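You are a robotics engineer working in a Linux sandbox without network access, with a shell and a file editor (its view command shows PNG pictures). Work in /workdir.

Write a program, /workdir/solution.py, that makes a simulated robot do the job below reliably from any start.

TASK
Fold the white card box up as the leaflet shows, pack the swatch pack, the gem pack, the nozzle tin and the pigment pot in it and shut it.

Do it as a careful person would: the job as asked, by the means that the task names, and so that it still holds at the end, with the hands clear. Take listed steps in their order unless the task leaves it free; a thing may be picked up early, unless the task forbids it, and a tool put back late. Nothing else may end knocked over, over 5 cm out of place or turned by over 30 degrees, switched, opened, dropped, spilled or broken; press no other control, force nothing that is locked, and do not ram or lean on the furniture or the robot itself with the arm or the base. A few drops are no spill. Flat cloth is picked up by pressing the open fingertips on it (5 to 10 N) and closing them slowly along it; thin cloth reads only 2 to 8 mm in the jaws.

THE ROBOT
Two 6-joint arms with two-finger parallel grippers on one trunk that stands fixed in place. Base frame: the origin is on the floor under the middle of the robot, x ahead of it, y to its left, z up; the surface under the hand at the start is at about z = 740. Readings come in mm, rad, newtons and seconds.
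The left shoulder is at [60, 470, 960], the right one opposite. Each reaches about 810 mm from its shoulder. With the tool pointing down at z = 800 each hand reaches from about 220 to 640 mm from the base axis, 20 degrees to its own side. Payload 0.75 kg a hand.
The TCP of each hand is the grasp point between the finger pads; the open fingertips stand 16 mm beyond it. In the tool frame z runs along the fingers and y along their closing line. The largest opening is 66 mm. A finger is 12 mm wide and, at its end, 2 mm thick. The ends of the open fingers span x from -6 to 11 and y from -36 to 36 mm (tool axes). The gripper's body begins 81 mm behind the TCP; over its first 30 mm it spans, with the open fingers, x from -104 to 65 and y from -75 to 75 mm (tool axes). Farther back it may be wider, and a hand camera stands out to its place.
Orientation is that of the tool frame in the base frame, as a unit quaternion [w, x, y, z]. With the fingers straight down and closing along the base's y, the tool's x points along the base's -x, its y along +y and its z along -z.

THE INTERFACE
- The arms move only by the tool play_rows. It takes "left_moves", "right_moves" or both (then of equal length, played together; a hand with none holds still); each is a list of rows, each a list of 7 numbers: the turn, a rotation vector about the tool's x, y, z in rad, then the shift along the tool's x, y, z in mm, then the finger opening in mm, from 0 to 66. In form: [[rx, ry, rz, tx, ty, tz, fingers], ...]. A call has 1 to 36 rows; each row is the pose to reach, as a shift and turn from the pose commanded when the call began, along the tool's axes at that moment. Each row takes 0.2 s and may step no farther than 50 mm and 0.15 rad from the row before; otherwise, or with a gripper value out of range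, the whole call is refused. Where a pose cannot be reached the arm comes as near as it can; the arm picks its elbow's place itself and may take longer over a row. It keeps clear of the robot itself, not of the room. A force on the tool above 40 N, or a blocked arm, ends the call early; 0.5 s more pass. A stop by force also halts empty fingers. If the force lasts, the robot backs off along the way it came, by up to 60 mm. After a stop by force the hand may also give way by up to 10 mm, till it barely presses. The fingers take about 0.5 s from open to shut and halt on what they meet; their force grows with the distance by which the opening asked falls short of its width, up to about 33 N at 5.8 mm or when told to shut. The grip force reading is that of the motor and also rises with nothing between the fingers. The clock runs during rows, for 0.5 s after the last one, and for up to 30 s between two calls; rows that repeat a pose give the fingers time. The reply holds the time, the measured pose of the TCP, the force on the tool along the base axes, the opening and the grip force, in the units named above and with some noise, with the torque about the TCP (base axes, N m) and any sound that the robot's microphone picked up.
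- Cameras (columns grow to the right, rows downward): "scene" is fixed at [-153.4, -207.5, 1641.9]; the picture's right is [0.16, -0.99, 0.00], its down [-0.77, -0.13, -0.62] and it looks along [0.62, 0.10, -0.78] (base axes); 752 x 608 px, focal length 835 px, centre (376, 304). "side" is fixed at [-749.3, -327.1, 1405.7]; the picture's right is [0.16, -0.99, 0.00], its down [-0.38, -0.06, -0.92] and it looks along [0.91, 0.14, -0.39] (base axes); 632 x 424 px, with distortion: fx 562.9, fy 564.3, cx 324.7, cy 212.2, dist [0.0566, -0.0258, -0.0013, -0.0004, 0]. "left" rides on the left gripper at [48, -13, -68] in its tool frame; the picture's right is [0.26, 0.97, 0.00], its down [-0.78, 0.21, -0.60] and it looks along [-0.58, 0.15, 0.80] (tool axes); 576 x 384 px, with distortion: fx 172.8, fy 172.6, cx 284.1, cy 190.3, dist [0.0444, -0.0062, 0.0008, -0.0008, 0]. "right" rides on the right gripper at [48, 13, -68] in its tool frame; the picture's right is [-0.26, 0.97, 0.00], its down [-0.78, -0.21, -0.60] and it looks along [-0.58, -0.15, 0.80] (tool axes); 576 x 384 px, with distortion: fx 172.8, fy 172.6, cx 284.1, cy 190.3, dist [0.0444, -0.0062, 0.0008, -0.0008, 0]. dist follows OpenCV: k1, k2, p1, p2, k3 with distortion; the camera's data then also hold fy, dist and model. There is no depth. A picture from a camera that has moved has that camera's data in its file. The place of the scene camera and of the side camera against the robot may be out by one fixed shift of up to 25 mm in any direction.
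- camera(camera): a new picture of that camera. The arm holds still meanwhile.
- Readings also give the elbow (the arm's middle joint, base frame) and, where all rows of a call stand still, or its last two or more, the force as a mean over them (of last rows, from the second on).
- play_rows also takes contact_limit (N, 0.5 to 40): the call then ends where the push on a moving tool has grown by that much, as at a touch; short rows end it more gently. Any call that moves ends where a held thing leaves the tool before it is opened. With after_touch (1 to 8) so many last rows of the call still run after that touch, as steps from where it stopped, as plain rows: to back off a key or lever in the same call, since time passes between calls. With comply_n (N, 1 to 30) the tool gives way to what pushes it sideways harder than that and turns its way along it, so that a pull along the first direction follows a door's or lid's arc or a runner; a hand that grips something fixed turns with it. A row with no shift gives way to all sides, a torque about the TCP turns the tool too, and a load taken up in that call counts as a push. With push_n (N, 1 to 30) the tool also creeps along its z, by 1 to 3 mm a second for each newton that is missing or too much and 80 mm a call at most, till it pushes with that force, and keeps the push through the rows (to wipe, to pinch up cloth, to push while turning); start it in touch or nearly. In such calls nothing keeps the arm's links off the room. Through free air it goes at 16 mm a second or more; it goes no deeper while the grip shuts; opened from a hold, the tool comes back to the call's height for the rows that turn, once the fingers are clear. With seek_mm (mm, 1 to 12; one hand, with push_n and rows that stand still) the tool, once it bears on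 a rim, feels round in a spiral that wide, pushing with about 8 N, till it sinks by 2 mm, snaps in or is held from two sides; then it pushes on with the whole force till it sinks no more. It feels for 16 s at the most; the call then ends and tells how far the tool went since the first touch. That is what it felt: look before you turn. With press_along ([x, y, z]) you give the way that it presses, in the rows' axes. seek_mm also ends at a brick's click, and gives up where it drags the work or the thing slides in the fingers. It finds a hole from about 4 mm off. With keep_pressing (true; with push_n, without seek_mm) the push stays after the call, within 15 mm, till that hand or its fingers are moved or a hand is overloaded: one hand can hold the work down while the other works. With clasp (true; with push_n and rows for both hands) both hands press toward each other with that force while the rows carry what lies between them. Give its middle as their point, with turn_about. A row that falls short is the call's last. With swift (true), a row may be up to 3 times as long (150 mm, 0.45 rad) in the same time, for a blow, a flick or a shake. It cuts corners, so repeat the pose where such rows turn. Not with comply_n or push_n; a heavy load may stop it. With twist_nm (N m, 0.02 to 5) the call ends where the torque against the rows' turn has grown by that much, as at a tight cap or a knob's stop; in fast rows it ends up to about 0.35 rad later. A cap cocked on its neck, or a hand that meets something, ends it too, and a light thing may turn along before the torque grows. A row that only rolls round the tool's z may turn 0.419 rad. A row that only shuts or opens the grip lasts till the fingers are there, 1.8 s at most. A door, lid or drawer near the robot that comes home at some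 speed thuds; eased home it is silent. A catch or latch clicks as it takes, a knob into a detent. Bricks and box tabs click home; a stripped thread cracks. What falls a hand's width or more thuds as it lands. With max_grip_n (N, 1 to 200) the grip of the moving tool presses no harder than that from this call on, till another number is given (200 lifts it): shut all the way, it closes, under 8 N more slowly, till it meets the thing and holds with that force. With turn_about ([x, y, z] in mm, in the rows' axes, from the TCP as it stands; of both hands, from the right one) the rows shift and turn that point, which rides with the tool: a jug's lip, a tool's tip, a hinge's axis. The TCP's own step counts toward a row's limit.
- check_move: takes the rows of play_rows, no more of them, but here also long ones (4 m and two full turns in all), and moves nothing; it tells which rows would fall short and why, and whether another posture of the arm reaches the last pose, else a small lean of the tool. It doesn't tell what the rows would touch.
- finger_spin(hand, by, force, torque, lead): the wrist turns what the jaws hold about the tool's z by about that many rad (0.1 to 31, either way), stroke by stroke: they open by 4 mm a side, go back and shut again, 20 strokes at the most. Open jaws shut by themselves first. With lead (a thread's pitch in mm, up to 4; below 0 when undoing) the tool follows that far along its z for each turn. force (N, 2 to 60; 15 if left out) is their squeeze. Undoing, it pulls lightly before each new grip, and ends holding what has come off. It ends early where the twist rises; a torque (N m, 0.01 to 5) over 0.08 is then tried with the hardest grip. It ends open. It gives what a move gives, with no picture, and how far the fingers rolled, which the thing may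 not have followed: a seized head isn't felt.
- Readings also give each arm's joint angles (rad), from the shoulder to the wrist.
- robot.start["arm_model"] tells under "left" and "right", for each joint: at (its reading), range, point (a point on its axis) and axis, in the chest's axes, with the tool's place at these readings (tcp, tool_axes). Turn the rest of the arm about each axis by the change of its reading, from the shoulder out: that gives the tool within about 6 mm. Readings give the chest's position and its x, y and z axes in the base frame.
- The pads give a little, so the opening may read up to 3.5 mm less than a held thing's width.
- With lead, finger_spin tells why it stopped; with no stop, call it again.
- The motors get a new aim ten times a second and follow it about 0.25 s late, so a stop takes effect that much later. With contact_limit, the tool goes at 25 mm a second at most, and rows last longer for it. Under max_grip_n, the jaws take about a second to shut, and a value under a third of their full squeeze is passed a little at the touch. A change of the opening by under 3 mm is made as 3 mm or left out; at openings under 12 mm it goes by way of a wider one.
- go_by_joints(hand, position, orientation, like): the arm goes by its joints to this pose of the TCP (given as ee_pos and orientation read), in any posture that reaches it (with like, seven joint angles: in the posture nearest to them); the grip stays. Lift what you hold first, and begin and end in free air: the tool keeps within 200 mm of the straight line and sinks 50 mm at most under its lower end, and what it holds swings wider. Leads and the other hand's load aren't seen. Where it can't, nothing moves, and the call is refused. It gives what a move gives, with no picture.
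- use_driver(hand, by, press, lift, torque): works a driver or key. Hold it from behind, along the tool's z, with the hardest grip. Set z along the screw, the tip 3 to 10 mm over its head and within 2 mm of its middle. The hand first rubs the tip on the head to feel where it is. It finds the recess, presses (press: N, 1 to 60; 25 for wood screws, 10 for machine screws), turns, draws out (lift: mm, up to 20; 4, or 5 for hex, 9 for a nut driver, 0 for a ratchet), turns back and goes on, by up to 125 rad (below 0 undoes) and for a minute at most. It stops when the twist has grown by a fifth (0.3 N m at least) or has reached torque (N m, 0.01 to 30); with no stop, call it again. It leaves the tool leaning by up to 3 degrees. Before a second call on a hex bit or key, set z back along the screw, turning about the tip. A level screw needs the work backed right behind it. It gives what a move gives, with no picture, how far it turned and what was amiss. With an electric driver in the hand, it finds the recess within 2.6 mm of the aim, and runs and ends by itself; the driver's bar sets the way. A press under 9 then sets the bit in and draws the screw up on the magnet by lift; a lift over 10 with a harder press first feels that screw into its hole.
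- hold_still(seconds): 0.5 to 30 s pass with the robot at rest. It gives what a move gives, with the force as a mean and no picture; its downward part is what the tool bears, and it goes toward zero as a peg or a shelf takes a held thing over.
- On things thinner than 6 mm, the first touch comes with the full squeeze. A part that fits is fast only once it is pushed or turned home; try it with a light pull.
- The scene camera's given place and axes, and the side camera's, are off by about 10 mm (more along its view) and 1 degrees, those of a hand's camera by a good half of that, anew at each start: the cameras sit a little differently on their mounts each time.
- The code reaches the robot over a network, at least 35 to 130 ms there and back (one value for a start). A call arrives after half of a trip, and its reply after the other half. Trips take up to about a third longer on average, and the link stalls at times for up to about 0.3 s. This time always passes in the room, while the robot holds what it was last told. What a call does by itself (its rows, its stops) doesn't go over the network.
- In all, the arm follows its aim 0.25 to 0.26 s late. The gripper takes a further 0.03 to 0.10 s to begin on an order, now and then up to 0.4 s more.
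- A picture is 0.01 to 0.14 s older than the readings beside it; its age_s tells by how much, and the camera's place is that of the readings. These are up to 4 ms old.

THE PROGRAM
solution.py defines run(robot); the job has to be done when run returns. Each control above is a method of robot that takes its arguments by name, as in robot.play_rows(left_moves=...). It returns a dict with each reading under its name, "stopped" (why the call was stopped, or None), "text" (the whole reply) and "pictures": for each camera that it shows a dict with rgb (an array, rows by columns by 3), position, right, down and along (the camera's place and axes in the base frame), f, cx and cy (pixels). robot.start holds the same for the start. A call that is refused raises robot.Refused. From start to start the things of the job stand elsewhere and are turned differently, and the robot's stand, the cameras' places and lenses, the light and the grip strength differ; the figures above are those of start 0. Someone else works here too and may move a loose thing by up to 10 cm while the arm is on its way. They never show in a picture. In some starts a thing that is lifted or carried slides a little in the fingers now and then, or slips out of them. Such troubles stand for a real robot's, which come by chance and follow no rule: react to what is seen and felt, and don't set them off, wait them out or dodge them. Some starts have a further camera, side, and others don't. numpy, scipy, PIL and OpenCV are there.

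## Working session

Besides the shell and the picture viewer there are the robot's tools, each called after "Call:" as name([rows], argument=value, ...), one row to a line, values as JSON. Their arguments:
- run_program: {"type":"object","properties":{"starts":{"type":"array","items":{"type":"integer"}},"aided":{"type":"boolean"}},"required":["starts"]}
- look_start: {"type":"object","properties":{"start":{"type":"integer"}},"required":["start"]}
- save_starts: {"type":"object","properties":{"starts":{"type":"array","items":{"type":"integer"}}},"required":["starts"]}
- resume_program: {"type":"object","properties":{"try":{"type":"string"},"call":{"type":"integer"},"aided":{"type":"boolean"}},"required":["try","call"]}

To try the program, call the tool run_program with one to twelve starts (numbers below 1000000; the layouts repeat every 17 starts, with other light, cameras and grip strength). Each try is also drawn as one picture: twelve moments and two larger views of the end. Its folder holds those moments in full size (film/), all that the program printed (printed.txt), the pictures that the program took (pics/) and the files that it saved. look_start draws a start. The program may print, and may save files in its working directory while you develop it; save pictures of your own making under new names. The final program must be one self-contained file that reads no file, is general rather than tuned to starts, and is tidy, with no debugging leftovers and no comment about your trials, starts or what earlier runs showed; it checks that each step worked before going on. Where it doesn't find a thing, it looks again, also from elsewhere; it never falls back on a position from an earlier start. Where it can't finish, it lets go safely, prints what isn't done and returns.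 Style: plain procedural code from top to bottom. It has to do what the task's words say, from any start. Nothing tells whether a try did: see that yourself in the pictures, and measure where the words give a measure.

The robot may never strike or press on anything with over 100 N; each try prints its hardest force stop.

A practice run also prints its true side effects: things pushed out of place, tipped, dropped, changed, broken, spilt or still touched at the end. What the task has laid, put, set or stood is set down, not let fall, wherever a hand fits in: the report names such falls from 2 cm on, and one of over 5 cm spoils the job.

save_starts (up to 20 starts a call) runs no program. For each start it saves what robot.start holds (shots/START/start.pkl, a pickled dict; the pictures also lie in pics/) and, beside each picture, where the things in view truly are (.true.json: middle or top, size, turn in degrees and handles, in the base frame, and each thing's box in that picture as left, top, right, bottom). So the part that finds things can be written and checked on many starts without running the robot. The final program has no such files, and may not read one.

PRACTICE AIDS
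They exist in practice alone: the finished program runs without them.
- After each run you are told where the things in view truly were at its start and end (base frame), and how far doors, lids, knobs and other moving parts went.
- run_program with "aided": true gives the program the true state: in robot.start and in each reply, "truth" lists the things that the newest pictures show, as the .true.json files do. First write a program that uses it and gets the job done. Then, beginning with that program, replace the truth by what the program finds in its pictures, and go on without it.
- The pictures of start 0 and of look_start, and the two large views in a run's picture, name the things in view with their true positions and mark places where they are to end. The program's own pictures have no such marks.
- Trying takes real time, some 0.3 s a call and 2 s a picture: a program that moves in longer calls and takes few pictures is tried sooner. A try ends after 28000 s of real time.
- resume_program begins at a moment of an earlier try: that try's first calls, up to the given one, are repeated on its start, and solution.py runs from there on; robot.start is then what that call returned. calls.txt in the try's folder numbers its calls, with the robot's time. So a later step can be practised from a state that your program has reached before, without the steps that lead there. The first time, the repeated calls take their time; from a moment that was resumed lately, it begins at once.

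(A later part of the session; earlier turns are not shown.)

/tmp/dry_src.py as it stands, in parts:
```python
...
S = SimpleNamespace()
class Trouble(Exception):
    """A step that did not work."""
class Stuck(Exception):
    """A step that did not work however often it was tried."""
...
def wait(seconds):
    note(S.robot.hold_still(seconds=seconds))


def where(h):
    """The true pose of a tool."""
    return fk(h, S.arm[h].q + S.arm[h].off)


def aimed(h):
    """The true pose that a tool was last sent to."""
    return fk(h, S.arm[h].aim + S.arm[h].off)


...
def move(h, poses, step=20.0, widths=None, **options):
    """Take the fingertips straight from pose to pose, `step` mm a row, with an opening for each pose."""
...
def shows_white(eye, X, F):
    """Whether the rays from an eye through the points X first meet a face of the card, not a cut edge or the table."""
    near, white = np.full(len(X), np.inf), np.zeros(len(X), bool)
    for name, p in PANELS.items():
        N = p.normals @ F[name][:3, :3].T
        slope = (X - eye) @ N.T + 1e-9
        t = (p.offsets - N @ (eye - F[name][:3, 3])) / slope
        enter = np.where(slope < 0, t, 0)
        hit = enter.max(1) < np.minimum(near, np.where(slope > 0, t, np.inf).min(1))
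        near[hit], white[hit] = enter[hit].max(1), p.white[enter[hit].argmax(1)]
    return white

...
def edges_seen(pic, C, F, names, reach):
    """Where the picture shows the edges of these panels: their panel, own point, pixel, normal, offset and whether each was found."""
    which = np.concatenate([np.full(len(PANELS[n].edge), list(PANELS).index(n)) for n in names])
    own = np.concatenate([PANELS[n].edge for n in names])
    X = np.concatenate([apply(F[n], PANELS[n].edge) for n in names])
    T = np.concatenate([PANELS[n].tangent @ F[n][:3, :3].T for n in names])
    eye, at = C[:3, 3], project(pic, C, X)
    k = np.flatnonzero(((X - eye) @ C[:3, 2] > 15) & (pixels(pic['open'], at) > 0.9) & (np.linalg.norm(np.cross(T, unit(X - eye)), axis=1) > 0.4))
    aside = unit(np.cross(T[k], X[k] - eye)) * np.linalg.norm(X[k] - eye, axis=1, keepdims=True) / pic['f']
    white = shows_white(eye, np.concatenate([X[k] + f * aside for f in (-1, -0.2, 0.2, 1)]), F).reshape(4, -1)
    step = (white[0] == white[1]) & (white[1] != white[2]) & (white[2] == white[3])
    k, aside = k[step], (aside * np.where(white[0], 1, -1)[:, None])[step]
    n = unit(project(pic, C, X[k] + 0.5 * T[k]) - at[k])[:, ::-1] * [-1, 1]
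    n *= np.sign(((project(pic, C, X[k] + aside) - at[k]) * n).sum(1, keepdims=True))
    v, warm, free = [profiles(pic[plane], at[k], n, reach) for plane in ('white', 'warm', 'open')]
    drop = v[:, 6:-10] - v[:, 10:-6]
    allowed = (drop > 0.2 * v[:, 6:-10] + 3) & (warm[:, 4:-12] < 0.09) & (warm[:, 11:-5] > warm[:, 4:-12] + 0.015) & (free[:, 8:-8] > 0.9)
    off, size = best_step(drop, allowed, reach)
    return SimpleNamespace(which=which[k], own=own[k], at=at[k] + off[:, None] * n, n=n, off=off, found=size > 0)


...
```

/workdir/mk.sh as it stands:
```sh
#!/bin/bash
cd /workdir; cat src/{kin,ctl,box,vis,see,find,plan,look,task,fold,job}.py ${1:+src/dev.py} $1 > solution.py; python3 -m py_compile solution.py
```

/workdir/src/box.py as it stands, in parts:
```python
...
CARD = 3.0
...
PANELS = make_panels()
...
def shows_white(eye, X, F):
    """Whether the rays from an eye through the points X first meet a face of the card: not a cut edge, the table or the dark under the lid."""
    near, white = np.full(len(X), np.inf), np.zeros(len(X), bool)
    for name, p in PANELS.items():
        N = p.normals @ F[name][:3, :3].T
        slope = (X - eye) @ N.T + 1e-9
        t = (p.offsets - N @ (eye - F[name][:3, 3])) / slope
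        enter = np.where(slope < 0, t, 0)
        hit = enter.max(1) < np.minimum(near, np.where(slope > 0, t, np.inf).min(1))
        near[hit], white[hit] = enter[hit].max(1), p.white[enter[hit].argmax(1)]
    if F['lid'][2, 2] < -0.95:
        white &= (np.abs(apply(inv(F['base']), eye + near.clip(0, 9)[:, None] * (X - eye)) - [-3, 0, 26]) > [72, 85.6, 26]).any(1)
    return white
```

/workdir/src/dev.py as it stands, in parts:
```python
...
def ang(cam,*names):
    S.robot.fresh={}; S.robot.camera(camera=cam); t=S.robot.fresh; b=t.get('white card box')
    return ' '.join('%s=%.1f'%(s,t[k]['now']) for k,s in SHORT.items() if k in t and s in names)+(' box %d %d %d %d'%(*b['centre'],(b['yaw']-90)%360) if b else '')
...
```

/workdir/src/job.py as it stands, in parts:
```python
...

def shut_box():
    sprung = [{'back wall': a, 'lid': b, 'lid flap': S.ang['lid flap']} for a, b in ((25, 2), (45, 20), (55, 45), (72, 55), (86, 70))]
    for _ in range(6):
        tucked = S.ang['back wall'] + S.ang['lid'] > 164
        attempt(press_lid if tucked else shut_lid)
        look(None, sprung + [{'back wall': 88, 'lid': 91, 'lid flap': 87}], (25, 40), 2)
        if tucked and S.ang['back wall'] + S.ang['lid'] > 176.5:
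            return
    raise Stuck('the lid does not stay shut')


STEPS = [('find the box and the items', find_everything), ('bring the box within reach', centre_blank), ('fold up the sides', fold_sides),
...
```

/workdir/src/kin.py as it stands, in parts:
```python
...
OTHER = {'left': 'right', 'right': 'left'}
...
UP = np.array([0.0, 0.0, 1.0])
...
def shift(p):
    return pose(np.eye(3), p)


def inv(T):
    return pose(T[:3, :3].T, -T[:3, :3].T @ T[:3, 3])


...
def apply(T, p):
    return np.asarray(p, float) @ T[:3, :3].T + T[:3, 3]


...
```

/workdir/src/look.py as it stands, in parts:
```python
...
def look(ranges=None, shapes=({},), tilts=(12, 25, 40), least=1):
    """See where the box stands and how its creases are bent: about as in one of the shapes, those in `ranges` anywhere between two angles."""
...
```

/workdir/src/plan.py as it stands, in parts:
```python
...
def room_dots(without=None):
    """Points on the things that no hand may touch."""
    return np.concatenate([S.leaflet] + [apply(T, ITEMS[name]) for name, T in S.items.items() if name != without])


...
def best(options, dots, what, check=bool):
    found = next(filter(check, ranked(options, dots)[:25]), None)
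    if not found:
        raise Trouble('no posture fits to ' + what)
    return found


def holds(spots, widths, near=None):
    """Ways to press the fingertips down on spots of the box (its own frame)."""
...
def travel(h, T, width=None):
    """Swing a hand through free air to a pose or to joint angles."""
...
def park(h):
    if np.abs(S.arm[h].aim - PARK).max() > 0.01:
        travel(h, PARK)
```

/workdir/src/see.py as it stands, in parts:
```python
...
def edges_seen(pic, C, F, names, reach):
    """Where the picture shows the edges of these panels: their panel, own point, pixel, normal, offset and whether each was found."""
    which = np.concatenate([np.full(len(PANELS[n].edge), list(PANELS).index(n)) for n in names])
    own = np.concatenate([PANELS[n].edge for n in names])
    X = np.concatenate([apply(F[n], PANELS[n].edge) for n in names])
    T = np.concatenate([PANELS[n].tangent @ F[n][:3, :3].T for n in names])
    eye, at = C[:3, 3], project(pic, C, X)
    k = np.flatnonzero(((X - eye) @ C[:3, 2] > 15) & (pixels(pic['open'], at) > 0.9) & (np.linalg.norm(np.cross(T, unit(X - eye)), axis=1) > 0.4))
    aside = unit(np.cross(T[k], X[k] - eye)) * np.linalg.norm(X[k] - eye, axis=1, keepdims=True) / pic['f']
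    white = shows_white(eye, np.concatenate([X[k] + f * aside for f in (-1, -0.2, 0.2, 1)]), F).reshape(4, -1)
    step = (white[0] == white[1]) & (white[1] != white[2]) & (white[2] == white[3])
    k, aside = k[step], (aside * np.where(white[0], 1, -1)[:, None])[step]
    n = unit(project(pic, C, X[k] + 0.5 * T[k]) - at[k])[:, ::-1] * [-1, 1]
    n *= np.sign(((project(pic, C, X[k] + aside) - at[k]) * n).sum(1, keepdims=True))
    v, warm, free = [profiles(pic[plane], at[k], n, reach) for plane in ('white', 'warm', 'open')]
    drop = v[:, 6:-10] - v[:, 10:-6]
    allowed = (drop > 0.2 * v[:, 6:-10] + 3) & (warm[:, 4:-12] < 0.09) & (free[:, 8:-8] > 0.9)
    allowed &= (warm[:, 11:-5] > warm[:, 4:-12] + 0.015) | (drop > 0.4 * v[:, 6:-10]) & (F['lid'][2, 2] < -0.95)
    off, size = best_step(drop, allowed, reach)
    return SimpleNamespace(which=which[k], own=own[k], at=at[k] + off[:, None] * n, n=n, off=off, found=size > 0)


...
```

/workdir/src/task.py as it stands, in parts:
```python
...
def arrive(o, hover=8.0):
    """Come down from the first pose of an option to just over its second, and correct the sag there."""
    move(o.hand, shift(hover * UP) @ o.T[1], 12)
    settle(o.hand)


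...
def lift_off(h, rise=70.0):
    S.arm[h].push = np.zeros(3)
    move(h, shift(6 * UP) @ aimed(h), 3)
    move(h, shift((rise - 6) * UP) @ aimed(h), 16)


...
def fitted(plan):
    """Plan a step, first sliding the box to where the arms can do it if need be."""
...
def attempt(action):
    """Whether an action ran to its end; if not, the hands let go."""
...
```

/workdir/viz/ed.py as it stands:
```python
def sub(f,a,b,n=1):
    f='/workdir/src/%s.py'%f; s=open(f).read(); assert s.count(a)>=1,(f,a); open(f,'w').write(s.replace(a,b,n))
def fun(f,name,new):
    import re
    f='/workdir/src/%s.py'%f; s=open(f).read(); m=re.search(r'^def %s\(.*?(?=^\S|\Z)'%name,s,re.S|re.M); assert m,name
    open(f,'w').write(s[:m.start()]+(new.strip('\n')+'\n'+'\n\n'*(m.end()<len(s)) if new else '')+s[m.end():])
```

```bash
cd /workdir && cat src/fold.py; cat out.sh; cat viz/ed.py
```

```text
# ---------------------------------------------------------------- folding

TILTS = (-40, -30, -20, -10, 0, 10, 20, 30, 40)
FRONT = ('front wall', 'wall top', 'inner wall')
SIDES = ('right side', 'left side')
WINGS = ('right lid wing', 'left lid wing')
EARS = ('right front ear', 'left front ear', 'right back ear', 'left back ear')
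PIN = 22
ROLL = {21: (-16, 101, 36, 60), 45: (-30, 88, 36, 60), 68: (-35, 72, 32, 56), 88: (-33, 59, 24, 48), 100: (-28, 49, 14, 40),
        115: (-27, 40, 8, 37), 130: (-25, 30, 4, 32), 150: (-18, 20, 0, 23), 170: (-11, 14, 0, 14)}


def pinned(F, way, pin, roll, width):
    """The tool pose with the inner fingertip on the card, `pin` mm inside of a crease, and the hand rolled inward."""
    tilt, flip, w = way
    return F @ on_tip(stance(tilt, -roll, flip), [-pin, w, CARD / 2 - 1], -flip * width / 2)


def plan_pin(name, rows, tilts):
    """A posture for rows of (pin, roll, opening) at a crease."""
    F, rim, options = crease_frame(name), PANELS[name].rim, []
    span = rim[rim[:, 0] > PANELS[name].length - 4, 1].max()
    for way in product(tilts, (1, -1), span * np.linspace(-0.8, 0.8, 7)):
        poses = [shift(UP) @ pinned(F, way, *row) for row in rows]
        widths = [row[2] for row in rows[:1] + rows]
        options += [option(h, [shift(70 * UP) @ poses[0]] + poses, widths, abs(way[0]) / 40 + abs(way[2]) / span / 4, way=way) for h in SIDE]
    return best(options, np.concatenate([raised_dots(without=family([name])), room_dots()]), 'fold the ' + name)


def pin_down(name, rows, tilts):
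    """Press the inner fingertip down by a crease; gives the hand and its pose for any (pin, roll, opening)."""
    o = fitted(lambda: plan_pin(name, rows, tilts))
    F = crease_frame(name)
    park(OTHER[o.hand])
    press(o, PIN)
    return o.hand, lambda *row: pinned(F, o.way, *row)


def nip_up(name, passes, top=46):
    """Raise a panel with one hand: one fingertip pins the crease, the other finger nips the edge, and the hand rolls."""
    length = PANELS[name].length
    wide = min(length + 12, 66)
    h, at = pin_down(name, [(6, -3, wide), (3, top / 2, length), (3, top, length - 12)], (-12, -6, 0, 6, 12))
    for again in range(passes):
        move(h, at(3, 0 if again else -3, length * np.cos(np.radians(S.ang[name]))), 4, 0, max_grip_n=11)
        lean(h, -PIN * UP)
        width = S.reading[h + '_grip_width']
        move(h, [at(3, top * k / 3, max(width - 2, 10)) for k in (1, 2, 3)], 5)
        wait(2)
        S.ang[name] = 0.55 * (S.ang[name] + top)
        S.arm[h].push = -12 * UP
        move(h, [at(3, top * 2 / 3, (width + wide) / 2), at(3, top / 3, wide), at(3, 0, wide)], 7, [(width + wide) / 2, wide, wide])
    lift_off(h)


def lay_over(name, top):
    """Pin the card well inside of a raised panel and close the jaws, which lays the panel over toward the angle `top`."""
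    length = PANELS[name].length
    pin = min(60 - length * np.cos(np.radians(S.ang[name])), length + 5)
    roll = np.interp(top, [90, 130], [6, 26 + 9 * (pin < 40)])
    r = np.radians(roll)
    a = min(np.radians(top), np.pi / 2 + r + np.arcsin(min(pin * np.cos(r) / length, 1)))
    end = (1.5 + pin * np.sin(a) - 1.5 * np.cos(a)) / np.sin(a - r)
    rows = [(pin, 0, 66), (pin, roll / 2, max(59, end)), (pin, roll, max(47, end)), (pin, roll, (max(47, end) + end) / 2), (pin, roll, end)]
    h, at = pin_down(name, rows, TILTS)
    move(h, [at(*row) for row in rows[1:]], 3, [row[2] - 1.5 for row in rows[1:]], max_grip_n=200 if top > 100 else 7)
    wait(3)
    lean(h, -8 * UP)
    move(h, [at(*row) for row in rows[-2::-1]], 5, [row[2] for row in rows[-2::-1]])
    S.ang[name] = max(0.58 * np.degrees(a), S.ang[name])
    lift_off(h)


def stand_up(name, least, top):
    """Work a panel till it stays at the angle `least` or more, laying it over a little farther each time."""
    tops = iter(range(top, 360, 5))

    def work():
        if S.ang[name] < 53:
            nip_up(name, 3 if S.ang[name] < 20 else 2 if S.ang[name] < 38 else 1)
        else:
            lay_over(name, next(tops))
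    persist(lambda: S.ang[name] >= least, work, {name: (0, 125)}, 'the %s does not stay up' % name, 8)


def plan_held(names, options, shapes, what):
    """How one hand may take panels through a row of shapes while the other holds the base down."""
    swept = [raised_dots(a) for a in shapes]
    workers = ranked(options, [np.concatenate([raised_dots(a, without=names), room_dots()]) for a in shapes], swept)
    spots = BASE_SPOTS * bool(workers)
    around = np.unique(np.concatenate(swept + [room_dots()]).round(), axis=0)
    return best_pair(workers, ranked(holds(spots, (60, 26), frames(S.B, S.ang)[names[0]][:3, 3]), around), what)


def hold_for(worker, holder):
    """Put the holding hand down on the base and bring the working hand to its start."""
    park(worker.hand)
    press(holder, 21)
    travel(worker.hand, worker.T[0], worker.width[0])
    arrive(worker, 3)
    return worker.hand, worker


def plan_ear(name):
    F = crease_frame(name)
    out, inward = F[:3, 0], unit(F[:3, 2] * [1, 1, 0])
    G = pose(np.array([-inward, np.cross(UP, -inward), UP]).T, apply(F, [0, -27 * np.sign(F[2, 1]), 0]) + 7 * UP)
    sense = np.sign(out @ G[:3, 1])
    steps = np.r_[S.ang[name], S.ang[name], np.linspace(S.ang[name], 164, 9)]
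    a = np.radians(steps)
    clear = np.r_[40, 22, 3 + 5 * np.abs(np.sin(a[2:]))]
    ahead, inside = 42 * np.cos(a) + clear * np.sin(a), 42 * np.sin(a) - clear * np.cos(a)
    path = list(zip(-inside, sense * ahead, np.r_[70, np.zeros(len(steps) - 1)], np.interp(steps, [90, 160], [0, -12])))
    options = [option(h, [G @ pose(stance(-sense * tilt, slant + more, flip), p) @ shift(-TIP - [0, flip * 23, 0]) for *p, more in path],
                      46, abs(tilt - 25) / 40 + abs(slant - 5) / 30)
               for h, tilt, slant, flip in product(SIDE, (15, 20, 25, 30, 35), (0, 5, 10), (1, -1))]
    return plan_held([name, PANELS[name].parent], options, [{name: a} for a in steps], 'fold the ' + name)


def fold_ear(name):
    """Swing an ear in with the pad of one finger, low down so that the side wall stays upright."""
    h, o = hold_for(*fitted(lambda: plan_ear(name)))
    move(h, o.T[1:], 5)
    wait(3)
    move(h, o.T[9:4:-1], 8)
    S.ang[name] = 85
    S.ang[PANELS[name].parent] = min(S.ang[PANELS[name].parent], 80)
    lift_off(h)
    lift_off(OTHER[h])


def sweeps(F, rows, places, tilts=TILTS):
    """Ways to take a fingertip along rows of (x, z, slant, opening, finger: 1 outer, -1 inner) in the frame of a crease."""
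    return [option(h, [F @ on_tip(stance(tilt, slant, flip), [x, w, z], finger * flip * wide / 2) for x, z, slant, wide, finger in rows],
                   [r[3] for r in rows], abs(tilt) / 60 + abs(w) / 150) for h, tilt, flip, w in product(SIDE, tilts, (1, -1), places)]


def plan_front():
    F, now = crease_frame('front wall'), tuple(S.ang[n] for n in FRONT)
    later = [(7, 2, 16), (15, 5, 19), (26, 9, 22), (38, 12, 24), (55, 12, 24), (75, 12, 24), (90, 12, 24)]
    shapes = [dict(zip(FRONT, np.maximum(a, now))) for a in [now] * 3 + later]
    edges = [apply(inv(F) @ frames(S.B, {**S.ang, **a})['inner wall'], [50.6, 0, 0])[[0, 2]] for a in shapes]
    tips = [(edges[0][0] + 10, 70), (edges[0][0] + 10, 1.5)] + [(x - 4, max(z - 13, 1.5)) for x, z in edges[2:7]] + [(36, 72), (16, 72), (-4, 72)]
    options = sweeps(F, [(x, z, 12 if k < 7 else 5, 66 if k < 7 else 50, 1) for k, (x, z) in enumerate(tips)], (-10, 0, 10))
    return plan_held(FRONT, options, shapes, 'raise the front wall')


def raise_front():
    """Get a finger under the creased inner wall and push the front upright with it."""
    if S.ang['inner wall'] < 10:
        return nip_up('inner wall', 1, 36)
    h, o = hold_for(*fitted(plan_front))
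    move(h, o.T[1:], 4, o.width[1:])
    wait(3)
    move(h, [o.T[7], shift(35 * S.B[:3, 0]) @ o.T[7]], 10, 66)
    S.ang.update(zip(FRONT, (45, 1, 19)))
    lift_off(h, 50)
    lift_off(OTHER[h])


def roll_rows(F):
    """The inner fingertip's way for the inner wall's bends in ROLL: it closes in on the crease, which keeps the front wall from toppling in."""
    now, bend = S.ang['front wall'], S.ang['wall top'] + S.ang['inner wall']
    spots = [apply(inv(F) @ frames(S.B, {**S.ang, 'front wall': a})['inner wall'], [42, 0, -gap])[[0, 2]]
             for a, gap in ((now, 24), (now, 4), ((2 * now + 88) / 3, 2), ((now + 2 * 88) / 3, 2))]
    lead = [(x, z, slant, wide) for (x, z), slant, wide in zip([spots[0] + [0, 55]] + spots, (25, 25, 25, 28, 32), (40, 40, 44, 52, 60))]
    return lead + [row for a, row in ROLL.items() if a > min(bend - 10, 80)]


def plan_lock():
    """One hand's roll and pinch of the front, the other's hold on the base meanwhile, and its press on the wall's top."""
    F = crease_frame('front wall')
    around = np.concatenate([raised_dots(without=FRONT + EARS[:2]), room_dots()])
    rolls = ranked(sweeps(F, [r + (-1,) for r in roll_rows(F)], (-35, -20, 20, 35), (-30, -20, -10, 10, 20, 30)), around)
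    presses = []
    for w, way, tilt, roll in product((-62, -48, 48, 62), range(0, 360, 20), (10, 20, 30, 40), (0, 90, 180, 270)):
        R = rz(np.radians(way)) @ stance(tilt, 0, 1) @ rz(np.radians(roll))
        if abs(R[0, 0]) > 0.75 and (roll % 180 or R[0, 0] * R[2, 0] > 0):
            T = S.B @ on_tip(R, [70.5, w, 58.5])
            presses += [option(h, [shift(40 * UP) @ T, T], 0, tilt / 60) for h in SIDE]
    ends = [option(o.hand, o.T[-1:], 10, score=o.score, whole=o) for o in rolls]
    end, push = best_pair(ends, ranked(presses, room_dots()), 'lock the front wall', 3)
    holders = ranked(holds(BASE_SPOTS, (60, 26), F[:3, 3]), np.concatenate([raised_dots(dict(zip(FRONT, (85, 15, 80)))), room_dots()]))
    return end.whole, best_pair([end.whole], holders, 'roll the front wall')[1], push


def lock_front():
    """Roll the inner wall down over the ears, pinch it to the front wall and press on the wall's top till the tabs click."""
    roll, holder, push = fitted(plan_lock)
    h, g = roll.hand, push.hand
    park(h)
    press(holder, 21)
    travel(h, roll.T[0], roll.width[0])
    move(h, roll.T[1], 15)
    settle(h)
    S.clicks = 0
    for part, force in ((slice(2, -6), 0), (slice(-6, -4), 6), (slice(-4, None), 10)):
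        S.arm[h].push = -force * UP
        move(h, roll.T[part], 4, roll.width[part])
    if apply(inv(S.B) @ where(h), TIP)[2] > 54:
        raise Trouble('the inner wall does not go down past the ears')
    set_grip(h, 0)
    wait(3)
    lean(h, -17 * UP)
    wait(2)
    lean(h, -7 * UP)
    S.ang.update(zip(FRONT, (90, 58, 121)))
    lift_off(g)
    travel(g, push.T[0], 0)
    arrive(push)
    move(g, shift(-UP) @ push.T[1], 2.5)
    for force, pinch in ((24, 10), (29, 6)):
        if S.clicks < 2:
            lean(g, -force * UP)
            set_grip(h, 0, pinch)
            wait(2)
    lift_off(g)
    lean(h, 0 * UP)
    set_grip(h, 30)
    lift_off(h)
    if S.clicks < 2:
        S.ang.update(zip(FRONT, (55, 33, 68)))
        raise Trouble('the tabs did not click')
    S.ang.update({**dict(zip(FRONT, (89.5, 86, 93))), **dict.fromkeys(SIDES + EARS[:2], 89.0)})
    S.fast = set(FRONT + SIDES + EARS[:2])


def lid_shape(total):
    back = min(0.62 * total, 90)
    return {'back wall': back, 'lid': total - back}


def plan_raise():
    totals, options = [0, 0, 12, 25, 40, 55, 67, 78], []
    shapes = [lid_shape(t) for t in totals]
    for h, (wing, s), along, flip in product(SIDE, zip(WINGS, (1, -1)), (-15, 0), (1, -1)):
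        spots = [apply(frames(S.B, {**S.ang, **a})[wing], [24, s * along, 0]) for a in shapes]
        turns = [S.B[:3, :3] @ ry(np.radians(max(0.3 * t, t - 48))) @ rz(s * np.pi / 2) @ stance(0, -3, flip) for t in totals]
        poses = [pose(R, p - R @ TIP) for R, p in zip(turns, spots)]
        options.append(option(h, [shift(60 * UP) @ poses[0]] + poses[1:], [30, 30] + [3] * 6))
    return plan_held(('base',) + WINGS, options, shapes, 'raise the lid')


def raise_lid():
    """Take the lid by a wing and lift it, so that it stays well off the table."""
    h, o = hold_for(*fitted(lambda: (plan_shut(22), plan_raise()))[1])
    move(h, o.T[1], 3)
    set_grip(h, 0)
    move(h, o.T[2:], 8)
    wait(3)
    move(h, o.T[[6, 5, 4]], 10)
    set_grip(h, 30)
    move(h, o.T[4] @ shift(-60 * UP), 12)
    S.ang.update({'back wall': 22, 'lid': 0.1})
    lift_off(OTHER[h])


def astride(slope, bend, on_lid, on_flap):
    """Place, tilt and opening that put one fingertip on the lid and the other on its flap (box frame), so far from their corner."""
    F = frames(np.eye(4), {**S.ang, 'back wall': 90, 'lid': 90 - slope, 'lid flap': bend})
    a, b = apply(F['lid'], [PANELS['lid'].length - on_lid, 0, -1.5]), apply(F['lid flap'], [on_flap, 0, -1.5])
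    tilt, width = max(np.arctan2(a[2] - b[2], b[0] - a[0]), 0.22), np.linalg.norm(b - a)
    return b - width / 2 * ry(tilt)[:, 0], np.degrees(tilt), width


def plan_shut(now):
    """One hand's push on the lid from the angle `now`, the other's hold on the front wall meanwhile, and its tuck of the flap."""
    path = [(now, 170, 34), (now, 170, 34), (now, 125, 34), (55, 120, 6), (75, 110, 0), (95, 75, 0), (115, 55, 0), (130, 55, 0), (143, 55, 0)]
    shapes = [lid_shape(t) if t > now else {'back wall': now - S.ang['lid']} for t, _, _ in path]
    spots = [apply(frames(S.B, {**S.ang, **a})['lid'], [r, 0, -1.5 - gap]) for a, (_, r, gap) in zip(shapes, path)]
    spots = [spots[0] + 100 * UP] + spots[1:] + list(apply(S.B, [(-70, 0, 95), (-98, 0, 68), (-92, 0, 43), (-81.6, 0, 43)]))
    shapes += shapes[-1:] * 4
    options, holders, tucks = [], [], []
    for h, tilt, flip in product(SIDE, (45, 55), (1, -1)):
        turns = [S.B[:3, :3] @ ry(-np.radians(tilt if k < 5 else 55)) @ rz(np.pi / 2) @ stance(0, 0, flip) for k in range(len(spots))]
        options.append(option(h, [pose(R, p - R @ TIP) for R, p in zip(turns, spots)], [0] * 10 + [25, 50, 50]))
    pushers = ranked(options, [np.concatenate([raised_dots(a, without=('lid', 'lid flap', 'back wall')), room_dots()]) for a in shapes],
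                     [raised_dots(a) for a in shapes])
    for h, way, flip in product(SIDE, (-20, 0, 20), (1, -1)):
        T = S.B @ on_tip(rz(np.radians(way)) @ stance(0, 40, flip), [74, 0, 56.5])
        holders.append(option(h, [shift(50 * UP) @ T, T], 0, abs(way) / 40))
    push, hold = best_pair(pushers, ranked(holders, room_dots()), 'shut the lid')
    rest = S.ang['lid flap']
    rows = [astride(*r) for r in ((44, rest, 18, 36), (32, rest, 18, 36), (31, 90, 18, 36), (28, 108, 18, 35), (19, 108, 18, 34), (13.5, 106, 18, 27))]
    for slope, tilt, width in ((13, 30, 36), (12, 16, 48), (6, 10, 48), (0, 10, 48)):
        rear = apply(frames(np.eye(4), {**S.ang, 'back wall': 90, 'lid': 90 - slope})['lid'], [125, 0, -1.5])
        rows.append((rear + width / 2 * ry(np.radians(tilt))[:, 0], tilt, width))
    for flip, tilt in product((1, -1), (-15, 0, 15)):
        poses = [S.B @ pose(stance(tilt, t, flip), p - stance(tilt, t, flip) @ TIP) for p, t, _ in rows]
        tucks.append(option(hold.hand, [poses[0] @ shift(-40 * UP)] + poses, [r[2] for r in rows[:1] + rows], abs(tilt) / 20))
    return push, hold, best_pair(ranked(tucks, room_dots()), [option(push.hand, push.T[8:9], 0, score=0)], 'tuck the flap')[0]


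def shut_lid():
    """One hand pushes the lid over and then backs the box; the other holds the front wall, then tucks the flap in and presses the lid home."""
    push, hold, tuck = fitted(lambda: plan_shut(S.ang['back wall'] + S.ang['lid']))
    h, g, ahead = push.hand, hold.hand, S.B[:3, 0]
    park(h)
    press(hold, 23)
    travel(h, push.T[0], 0)
    move(h, push.T[1:6], 10)
    move(h, push.T[6:9], 6)
    S.ang.update({'back wall': 55, 'lid': 30})
    S.arm[g].push = np.zeros(3)
    move(g, [shift(8 * UP) @ hold.T[1], shift(45 * ahead + 25 * UP) @ hold.T[1], shift(45 * ahead) @ tuck.T[0], tuck.T[0]], 14, [0, 0, 50, tuck.width[0]])
    settle(g)
    move(g, tuck.T[1:3], 4, tuck.width[1:3])
    move(h, push.T[9:12], 10, push.width[9:12])
    move(h, push.T[12], 3)
    for k, force in enumerate((3, 5, 5, 5, 2, 0, 0, 0), 3):
        S.arm[h].push, S.arm[g].push = force * ahead, -force * ahead
        play({h: [S.arm[h].aim]})
        move(g, tuck.T[k], 3, tuck.width[k])
    wait(4)
    S.ang.update({'back wall': 88, 'lid': 92, 'lid flap': 87})
    move(h, push.T[[11, 10]], 10)
    lift_off(g, 90)
    lift_off(h)


def press_lid():
    """Press the tucked lid down by its front edge, feeling its height, till it lies flush with the walls."""
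    spot = apply(inv(S.B) @ frames(S.B, S.ang)['lid'], [128, 0, -CARD / 2])
    o = fitted(lambda: best(holds([spot + [0, v, 0] for v in (0, -20, 20)], [0]), room_dots(), 'press the lid down'))
    h, flush = o.hand, o.T[1][2, 3] - spot[2] + PANELS['back wall'].length + CARD
    park(OTHER[h])
    travel(h, o.T[0], 0)
    arrive(o)
    for _ in range(7):
        over = where(h)[2, 3] - flush
        if over > 0 and aimed(h)[2, 3] > flush - 22:
            move(h, shift(-min(over + 1.5, 14) * UP) @ aimed(h), 2.5)
    wait(2)
    S.ang['lid'] = 180 - S.ang['back wall']
    lift_off(h, 90)
#!/bin/bash
# compact view of dev logs: out.sh RUNPREFIX [from-step]
for d in /workdir/runs/$1*; do echo "##### $(basename $d)"; python3 - "$d/out.txt" "${2:-0}" <<'PY'
import sys,re
t=open(sys.argv[1]).read()
if sys.argv[2]!='0' and '== %s '%sys.argv[2] in t: t=t[t.index('== %s '%sys.argv[2]):]
t=re.sub(r'\n    look\[\d+\] n1',' ->',t); t=re.sub(r'\n    look\[\d+\]',' ->',t); t=re.sub(r'\n    hover',' hover',t); t=re.sub(r'    views.*\| res','    res',t); t=re.sub(r' err (-?\d,){2}-?[01] ',' ',t)
print(re.sub(' +',' ',t).replace('\n [',' ['))
PY
done
def sub(f,a,b,n=1):
    f='/workdir/src/%s.py'%f; s=open(f).read(); assert s.count(a)>=1,(f,a); open(f,'w').write(s.replace(a,b,n))
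def fun(f,name,new):
    import re
    f='/workdir/src/%s.py'%f; s=open(f).read(); m=re.search(r'^def %s\(.*?(?=^\S|\Z)'%name,s,re.S|re.M); assert m,name
    open(f,'w').write(s[:m.start()]+(new.strip('\n')+'\n'+'\n\n'*(m.end()<len(s)) if new else '')+s[m.end():])
```

```bash
cd /workdir && cat > /tmp/e.py <<'EOF'
exec(open('/workdir/viz/ed.py').read())
sub('box','''    """Whether the rays from an eye through the points X first meet a face of the card: not a cut edge, the table or the dark under the lid."""''','''    """Whether the rays from an eye through the points X first meet a face of the card, not a cut edge or the table."""''')
sub('box','''    if F['lid'][2, 2] < -0.95:
        white &= (np.abs(apply(inv(F['base']), eye + near.clip(0, 9)[:, None] * (X - eye)) - [-3, 0, 26]) > [72, 85.6, 26]).any(1)
''','')
sub('see','''    allowed = (drop > 0.2 * v[:, 6:-10] + 3) & (warm[:, 4:-12] < 0.09) & (free[:, 8:-8] > 0.9)
    allowed &= (warm[:, 11:-5] > warm[:, 4:-12] + 0.015) | (drop > 0.4 * v[:, 6:-10]) & (F['lid'][2, 2] < -0.95)
''','''    allowed = (drop > 0.2 * v[:, 6:-10] + 3) & (warm[:, 4:-12] < 0.09) & (warm[:, 11:-5] > warm[:, 4:-12] + 0.015) & (free[:, 8:-8] > 0.9)
''')
fun('fold','press_lid','''
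def press_lid():
    """Press the tucked lid down by its front edge, feeling its height, till it lies flush with the walls."""
    spots = [(48, v, PANELS['back wall'].length + CARD) for v in (0, -20, 20)]
    o = fitted(lambda: best(holds(spots, [0]), room_dots(), 'press the lid down'))
    h, flush = o.hand, o.T[1][2, 3]
    park(OTHER[h])
    travel(h, o.T[0], 0)
    arrive(o, 35)
    for _ in range(10):
        over = where(h)[2, 3] - flush
        if over > 0 and aimed(h)[2, 3] > flush - 22:
            move(h, shift(-min(over + 1.5, 14) * UP) @ aimed(h), 2.5)
    wait(3)
    if where(h)[2, 3] > flush + 3:
        raise Trouble('the lid does not go all the way down')
    S.ang.update(SHUT)
    lift_off(h, 90)
''')
sub('fold',"    S.ang.update({'back wall': 88, 'lid': 92, 'lid flap': 87})\n","    S.ang.update(SHUT)\n")
sub('fold',"PIN = 22\n","SHUT = {'back wall': 88.0, 'lid': 92.0, 'lid flap': 87.0}\nPIN = 22\n")
fun('job','shut_box','''
def shut_box():
    sprung = [{'back wall': a, 'lid': b, 'lid flap': S.ang['lid flap']} for a, b in ((25, 2), (45, 20), (55, 45), (72, 55), (86, 70))]
    for _ in range(6):
        tucked = S.ang['back wall'] + S.ang['lid'] > 164
        flush = attempt(press_lid if tucked else shut_lid) and tucked
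        look(None, sprung + [SHUT], (25, 40), 2)
        if flush and S.ang['back wall'] + S.ang['lid'] > 170:
            return
    raise Stuck('the lid does not stay shut')
''')
EOF
python3 /tmp/e.py; cat viz/dry.py | head -80; cat src/expA.py src/expB.py
```

```text
# offline dry run with an ideal robot: checks planning only.  usage: dry.py [-v] layouts...
import sys,pickle,time,traceback,os,copy
os.environ['OMP_NUM_THREADS']=os.environ['OPENBLAS_NUM_THREADS']='1'
src=''.join(open('/workdir/src/%s.py'%n).read() for n in 'kin ctl box vis see find plan look task fold job'.split())
open('/tmp/dry_src.py','w').write(src); exec(compile(src,'/tmp/dry_src.py','exec'))
np.set_printoptions(precision=1,suppress=True,linewidth=200)
W=pickle.load(open('/workdir/viz/world.pkl','rb')); V='-v' in sys.argv
def fmt(v,d=0): return ','.join('%.*f'%(d,x) for x in v)
def pl(x): return fmt(x[:3]*[1,1,57.3])
OUT=[]
def say(s):
    OUT.append(s)
    if V: print(' ',s,flush=True)
class Refused(Exception): pass
class Fake:
    Refused=Refused
    def __init__(s,start): s.start=start; s.t=0; s.n=0; s.force=200
    def rep(s,**k):
        s.n+=1; s.t+=k.get('seconds',0); r={'stopped':None,'clock':s.t}
        for h,a in S.arm.items():
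            q=np.delete(k['like'],2) if k.get('hand')==h else a.aim
            w=a.grip; tip=apply(fk(h,q),TIP)
            for name,T in S.items.items():
                if w==0 and (S.held==name or np.linalg.norm(tip-T[:3,3])<14) and s.force==ITEM_GRIP: w=np.ptp(ITEMS[name][:,1])-1
            if w==0 and s.force==11: w=40
            r[h+'_joint angles']=np.insert(q,2,0); r[h+'_ee_pos']=fk(h,q)[:3,3]; r[h+'_grip_width']=w; r[h+'_wrist_force']=np.zeros(3); r[h+'_finger_force']=0
        if k.get('max_grip_n')==10: r['heard']='click, click'
        return r
    def play_rows(s,**k):
        s.force=k.get('max_grip_n',s.force); s.t+=.7+.2*max(len(v) for n,v in k.items() if 'moves' in n); return s.rep(**k)
    def __getattr__(s,k): return s.rep
def take(cam): S.robot.t+=2; return dict(cam=cam)
def fit_mount(*a): return None
def see_flat(*a): return SimpleNamespace(hand=a[0]['cam'],q=S.arm[a[0]['cam']].q,place=0)
def keep_views(fits): S.views+=fits; return np.zeros(len(S.views))
def check_box(h): pass
def find_item(name,pics): return [S.items[name]]
def note_items(*a): pass
def see_box(pics,B,angles,ranges): return SimpleNamespace(B=B,angles=dict(angles),share=1,sd=np.zeros(3),agree=dict.fromkeys(PANELS,99),count=dict.fromkeys(PANELS,99))
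def survey(aside):
    w=copy.deepcopy(W[L]); S.pics=overview(aside); S.B,S.table,S.walls,S.leaflet,S.lens=w['B'],w['table'],w['walls'],w['leaflet'],w['lens']
    S.mounts={}; S.views=[]; S.places=[place_of(S.B)]; sight_in(3); S.items=w['items']
def wrap(name,text):
    f=globals()[name]
    def g(*a,**k):
        t=time.process_time()
        r=f(*a,**k); say(text(*a)+('[%.0fs]'%(time.process_time()-t) if time.process_time()-t>8 else '')); return r
    globals()[name]=g
ab=lambda n:''.join(w[0] for w in n.split())
wrap('slide_leg',lambda g:'slide>'+pl(place_of(S.B)))
wrap('carry_item',lambda n,g:'%s>%s'%(n[:3],'box' if S.items[n][2,3]>741 else fmt(S.items[n][:2,3])))
wrap('draw_item',lambda n:'draw %s>%s'%(n[:3],fmt(S.items[n][:2,3])))
if V:
    for n in ('nip_up','lay_over','fold_ear'): wrap(n,lambda p,*a,n=n:n+' '+p)
    for n in ('raise_front','lock_front','raise_lid','shut_lid'): wrap(n,lambda n=n:n)
_route=route
def route(h,ends,width):
    stops,lack=_route(h,ends,width)
    if sys._getframe(1).f_code.co_name=='travel' and lack.max()>3: say('!travel(%s,%s)'%(sys._getframe(2).f_code.co_name,fmt(lack)))
    return stops,lack
_print=print
for L in [int(a) for a in sys.argv[1:] if a[0]!='-']:
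    OUT.clear(); t0=time.time(); begin(Fake(pickle.load(open('/workdir/shots/2/start.pkl','rb'))))
    try:
        for what,step in STEPS:
            say('|'+step.__name__[:9]); step()
    except Exception as e:
        say('FAIL '+(str(e) if isinstance(e,(Trouble,Stuck)) else repr(e)[:150]+' '+' < '.join('%s:%d'%(f.name,f.lineno) for f in traceback.extract_tb(e.__traceback__)[::-1] if 'dry_src' in f.filename)))
    print('L%d %s cpu %.0f sim %.0f calls %d:'%(L,pl(place_of(W[L]['B'])),time.time()-t0,S.robot.t,S.robot.n),'' if V else ' '.join(OUT),flush=True)
def run(robot): harness(robot,steps)
def run(robot): harness(robot,steps,('058_start8',655))
```

```bash
cd /workdir && sed -i 's/^def note_items(\*a): pass/def note_items(*a): pass\ndef support(pics,B,angles,names): return -sum(abs(angles[n]-S.ang[n]) for n in angles)/' viz/dry.py && (python3 viz/dry.py 8 3 & python3 viz/dry.py 12 5 & wait) && ./mk.sh src/expA.py
```

```text
L8 451,-26,92 cpu 21 sim 1493 calls 607: |find_ever |centre_bl gem>428,398 slide>402,5,92 |fold_side |fold_ears |fold_fron |fold_lid |pack_item swa>box gem>box noz>box pig>box |shut_box
L12 286,-304,28 cpu 27 sim 1724 calls 706: |find_ever |centre_bl swa>524,278 gem>620,-226 noz>596,206 pig>476,158 slide>356,-119,28 pig>476,206 slide>383,-44,28 pig>620,134 slide>402,5,92 |fold_side |fold_ears |fold_fron |fold_lid |pack_item swa>box gem>box noz>box pig>box |shut_box
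L3 378,-55,57 cpu 21 sim 1531 calls 615: |find_ever |centre_bl swa>572,398 slide>402,5,92 |fold_side |fold_ears |fold_fron |fold_lid |pack_item swa>box gem>box noz>box pig>box |shut_box
L5 487,-49,105 cpu 23 sim 1541 calls 629: |find_ever |centre_bl gem>500,302 noz>308,278 slide>402,5,92 |fold_side |fold_ears |fold_fron |fold_lid |pack_item swa>box gem>box noz>box pig>box |shut_box
```

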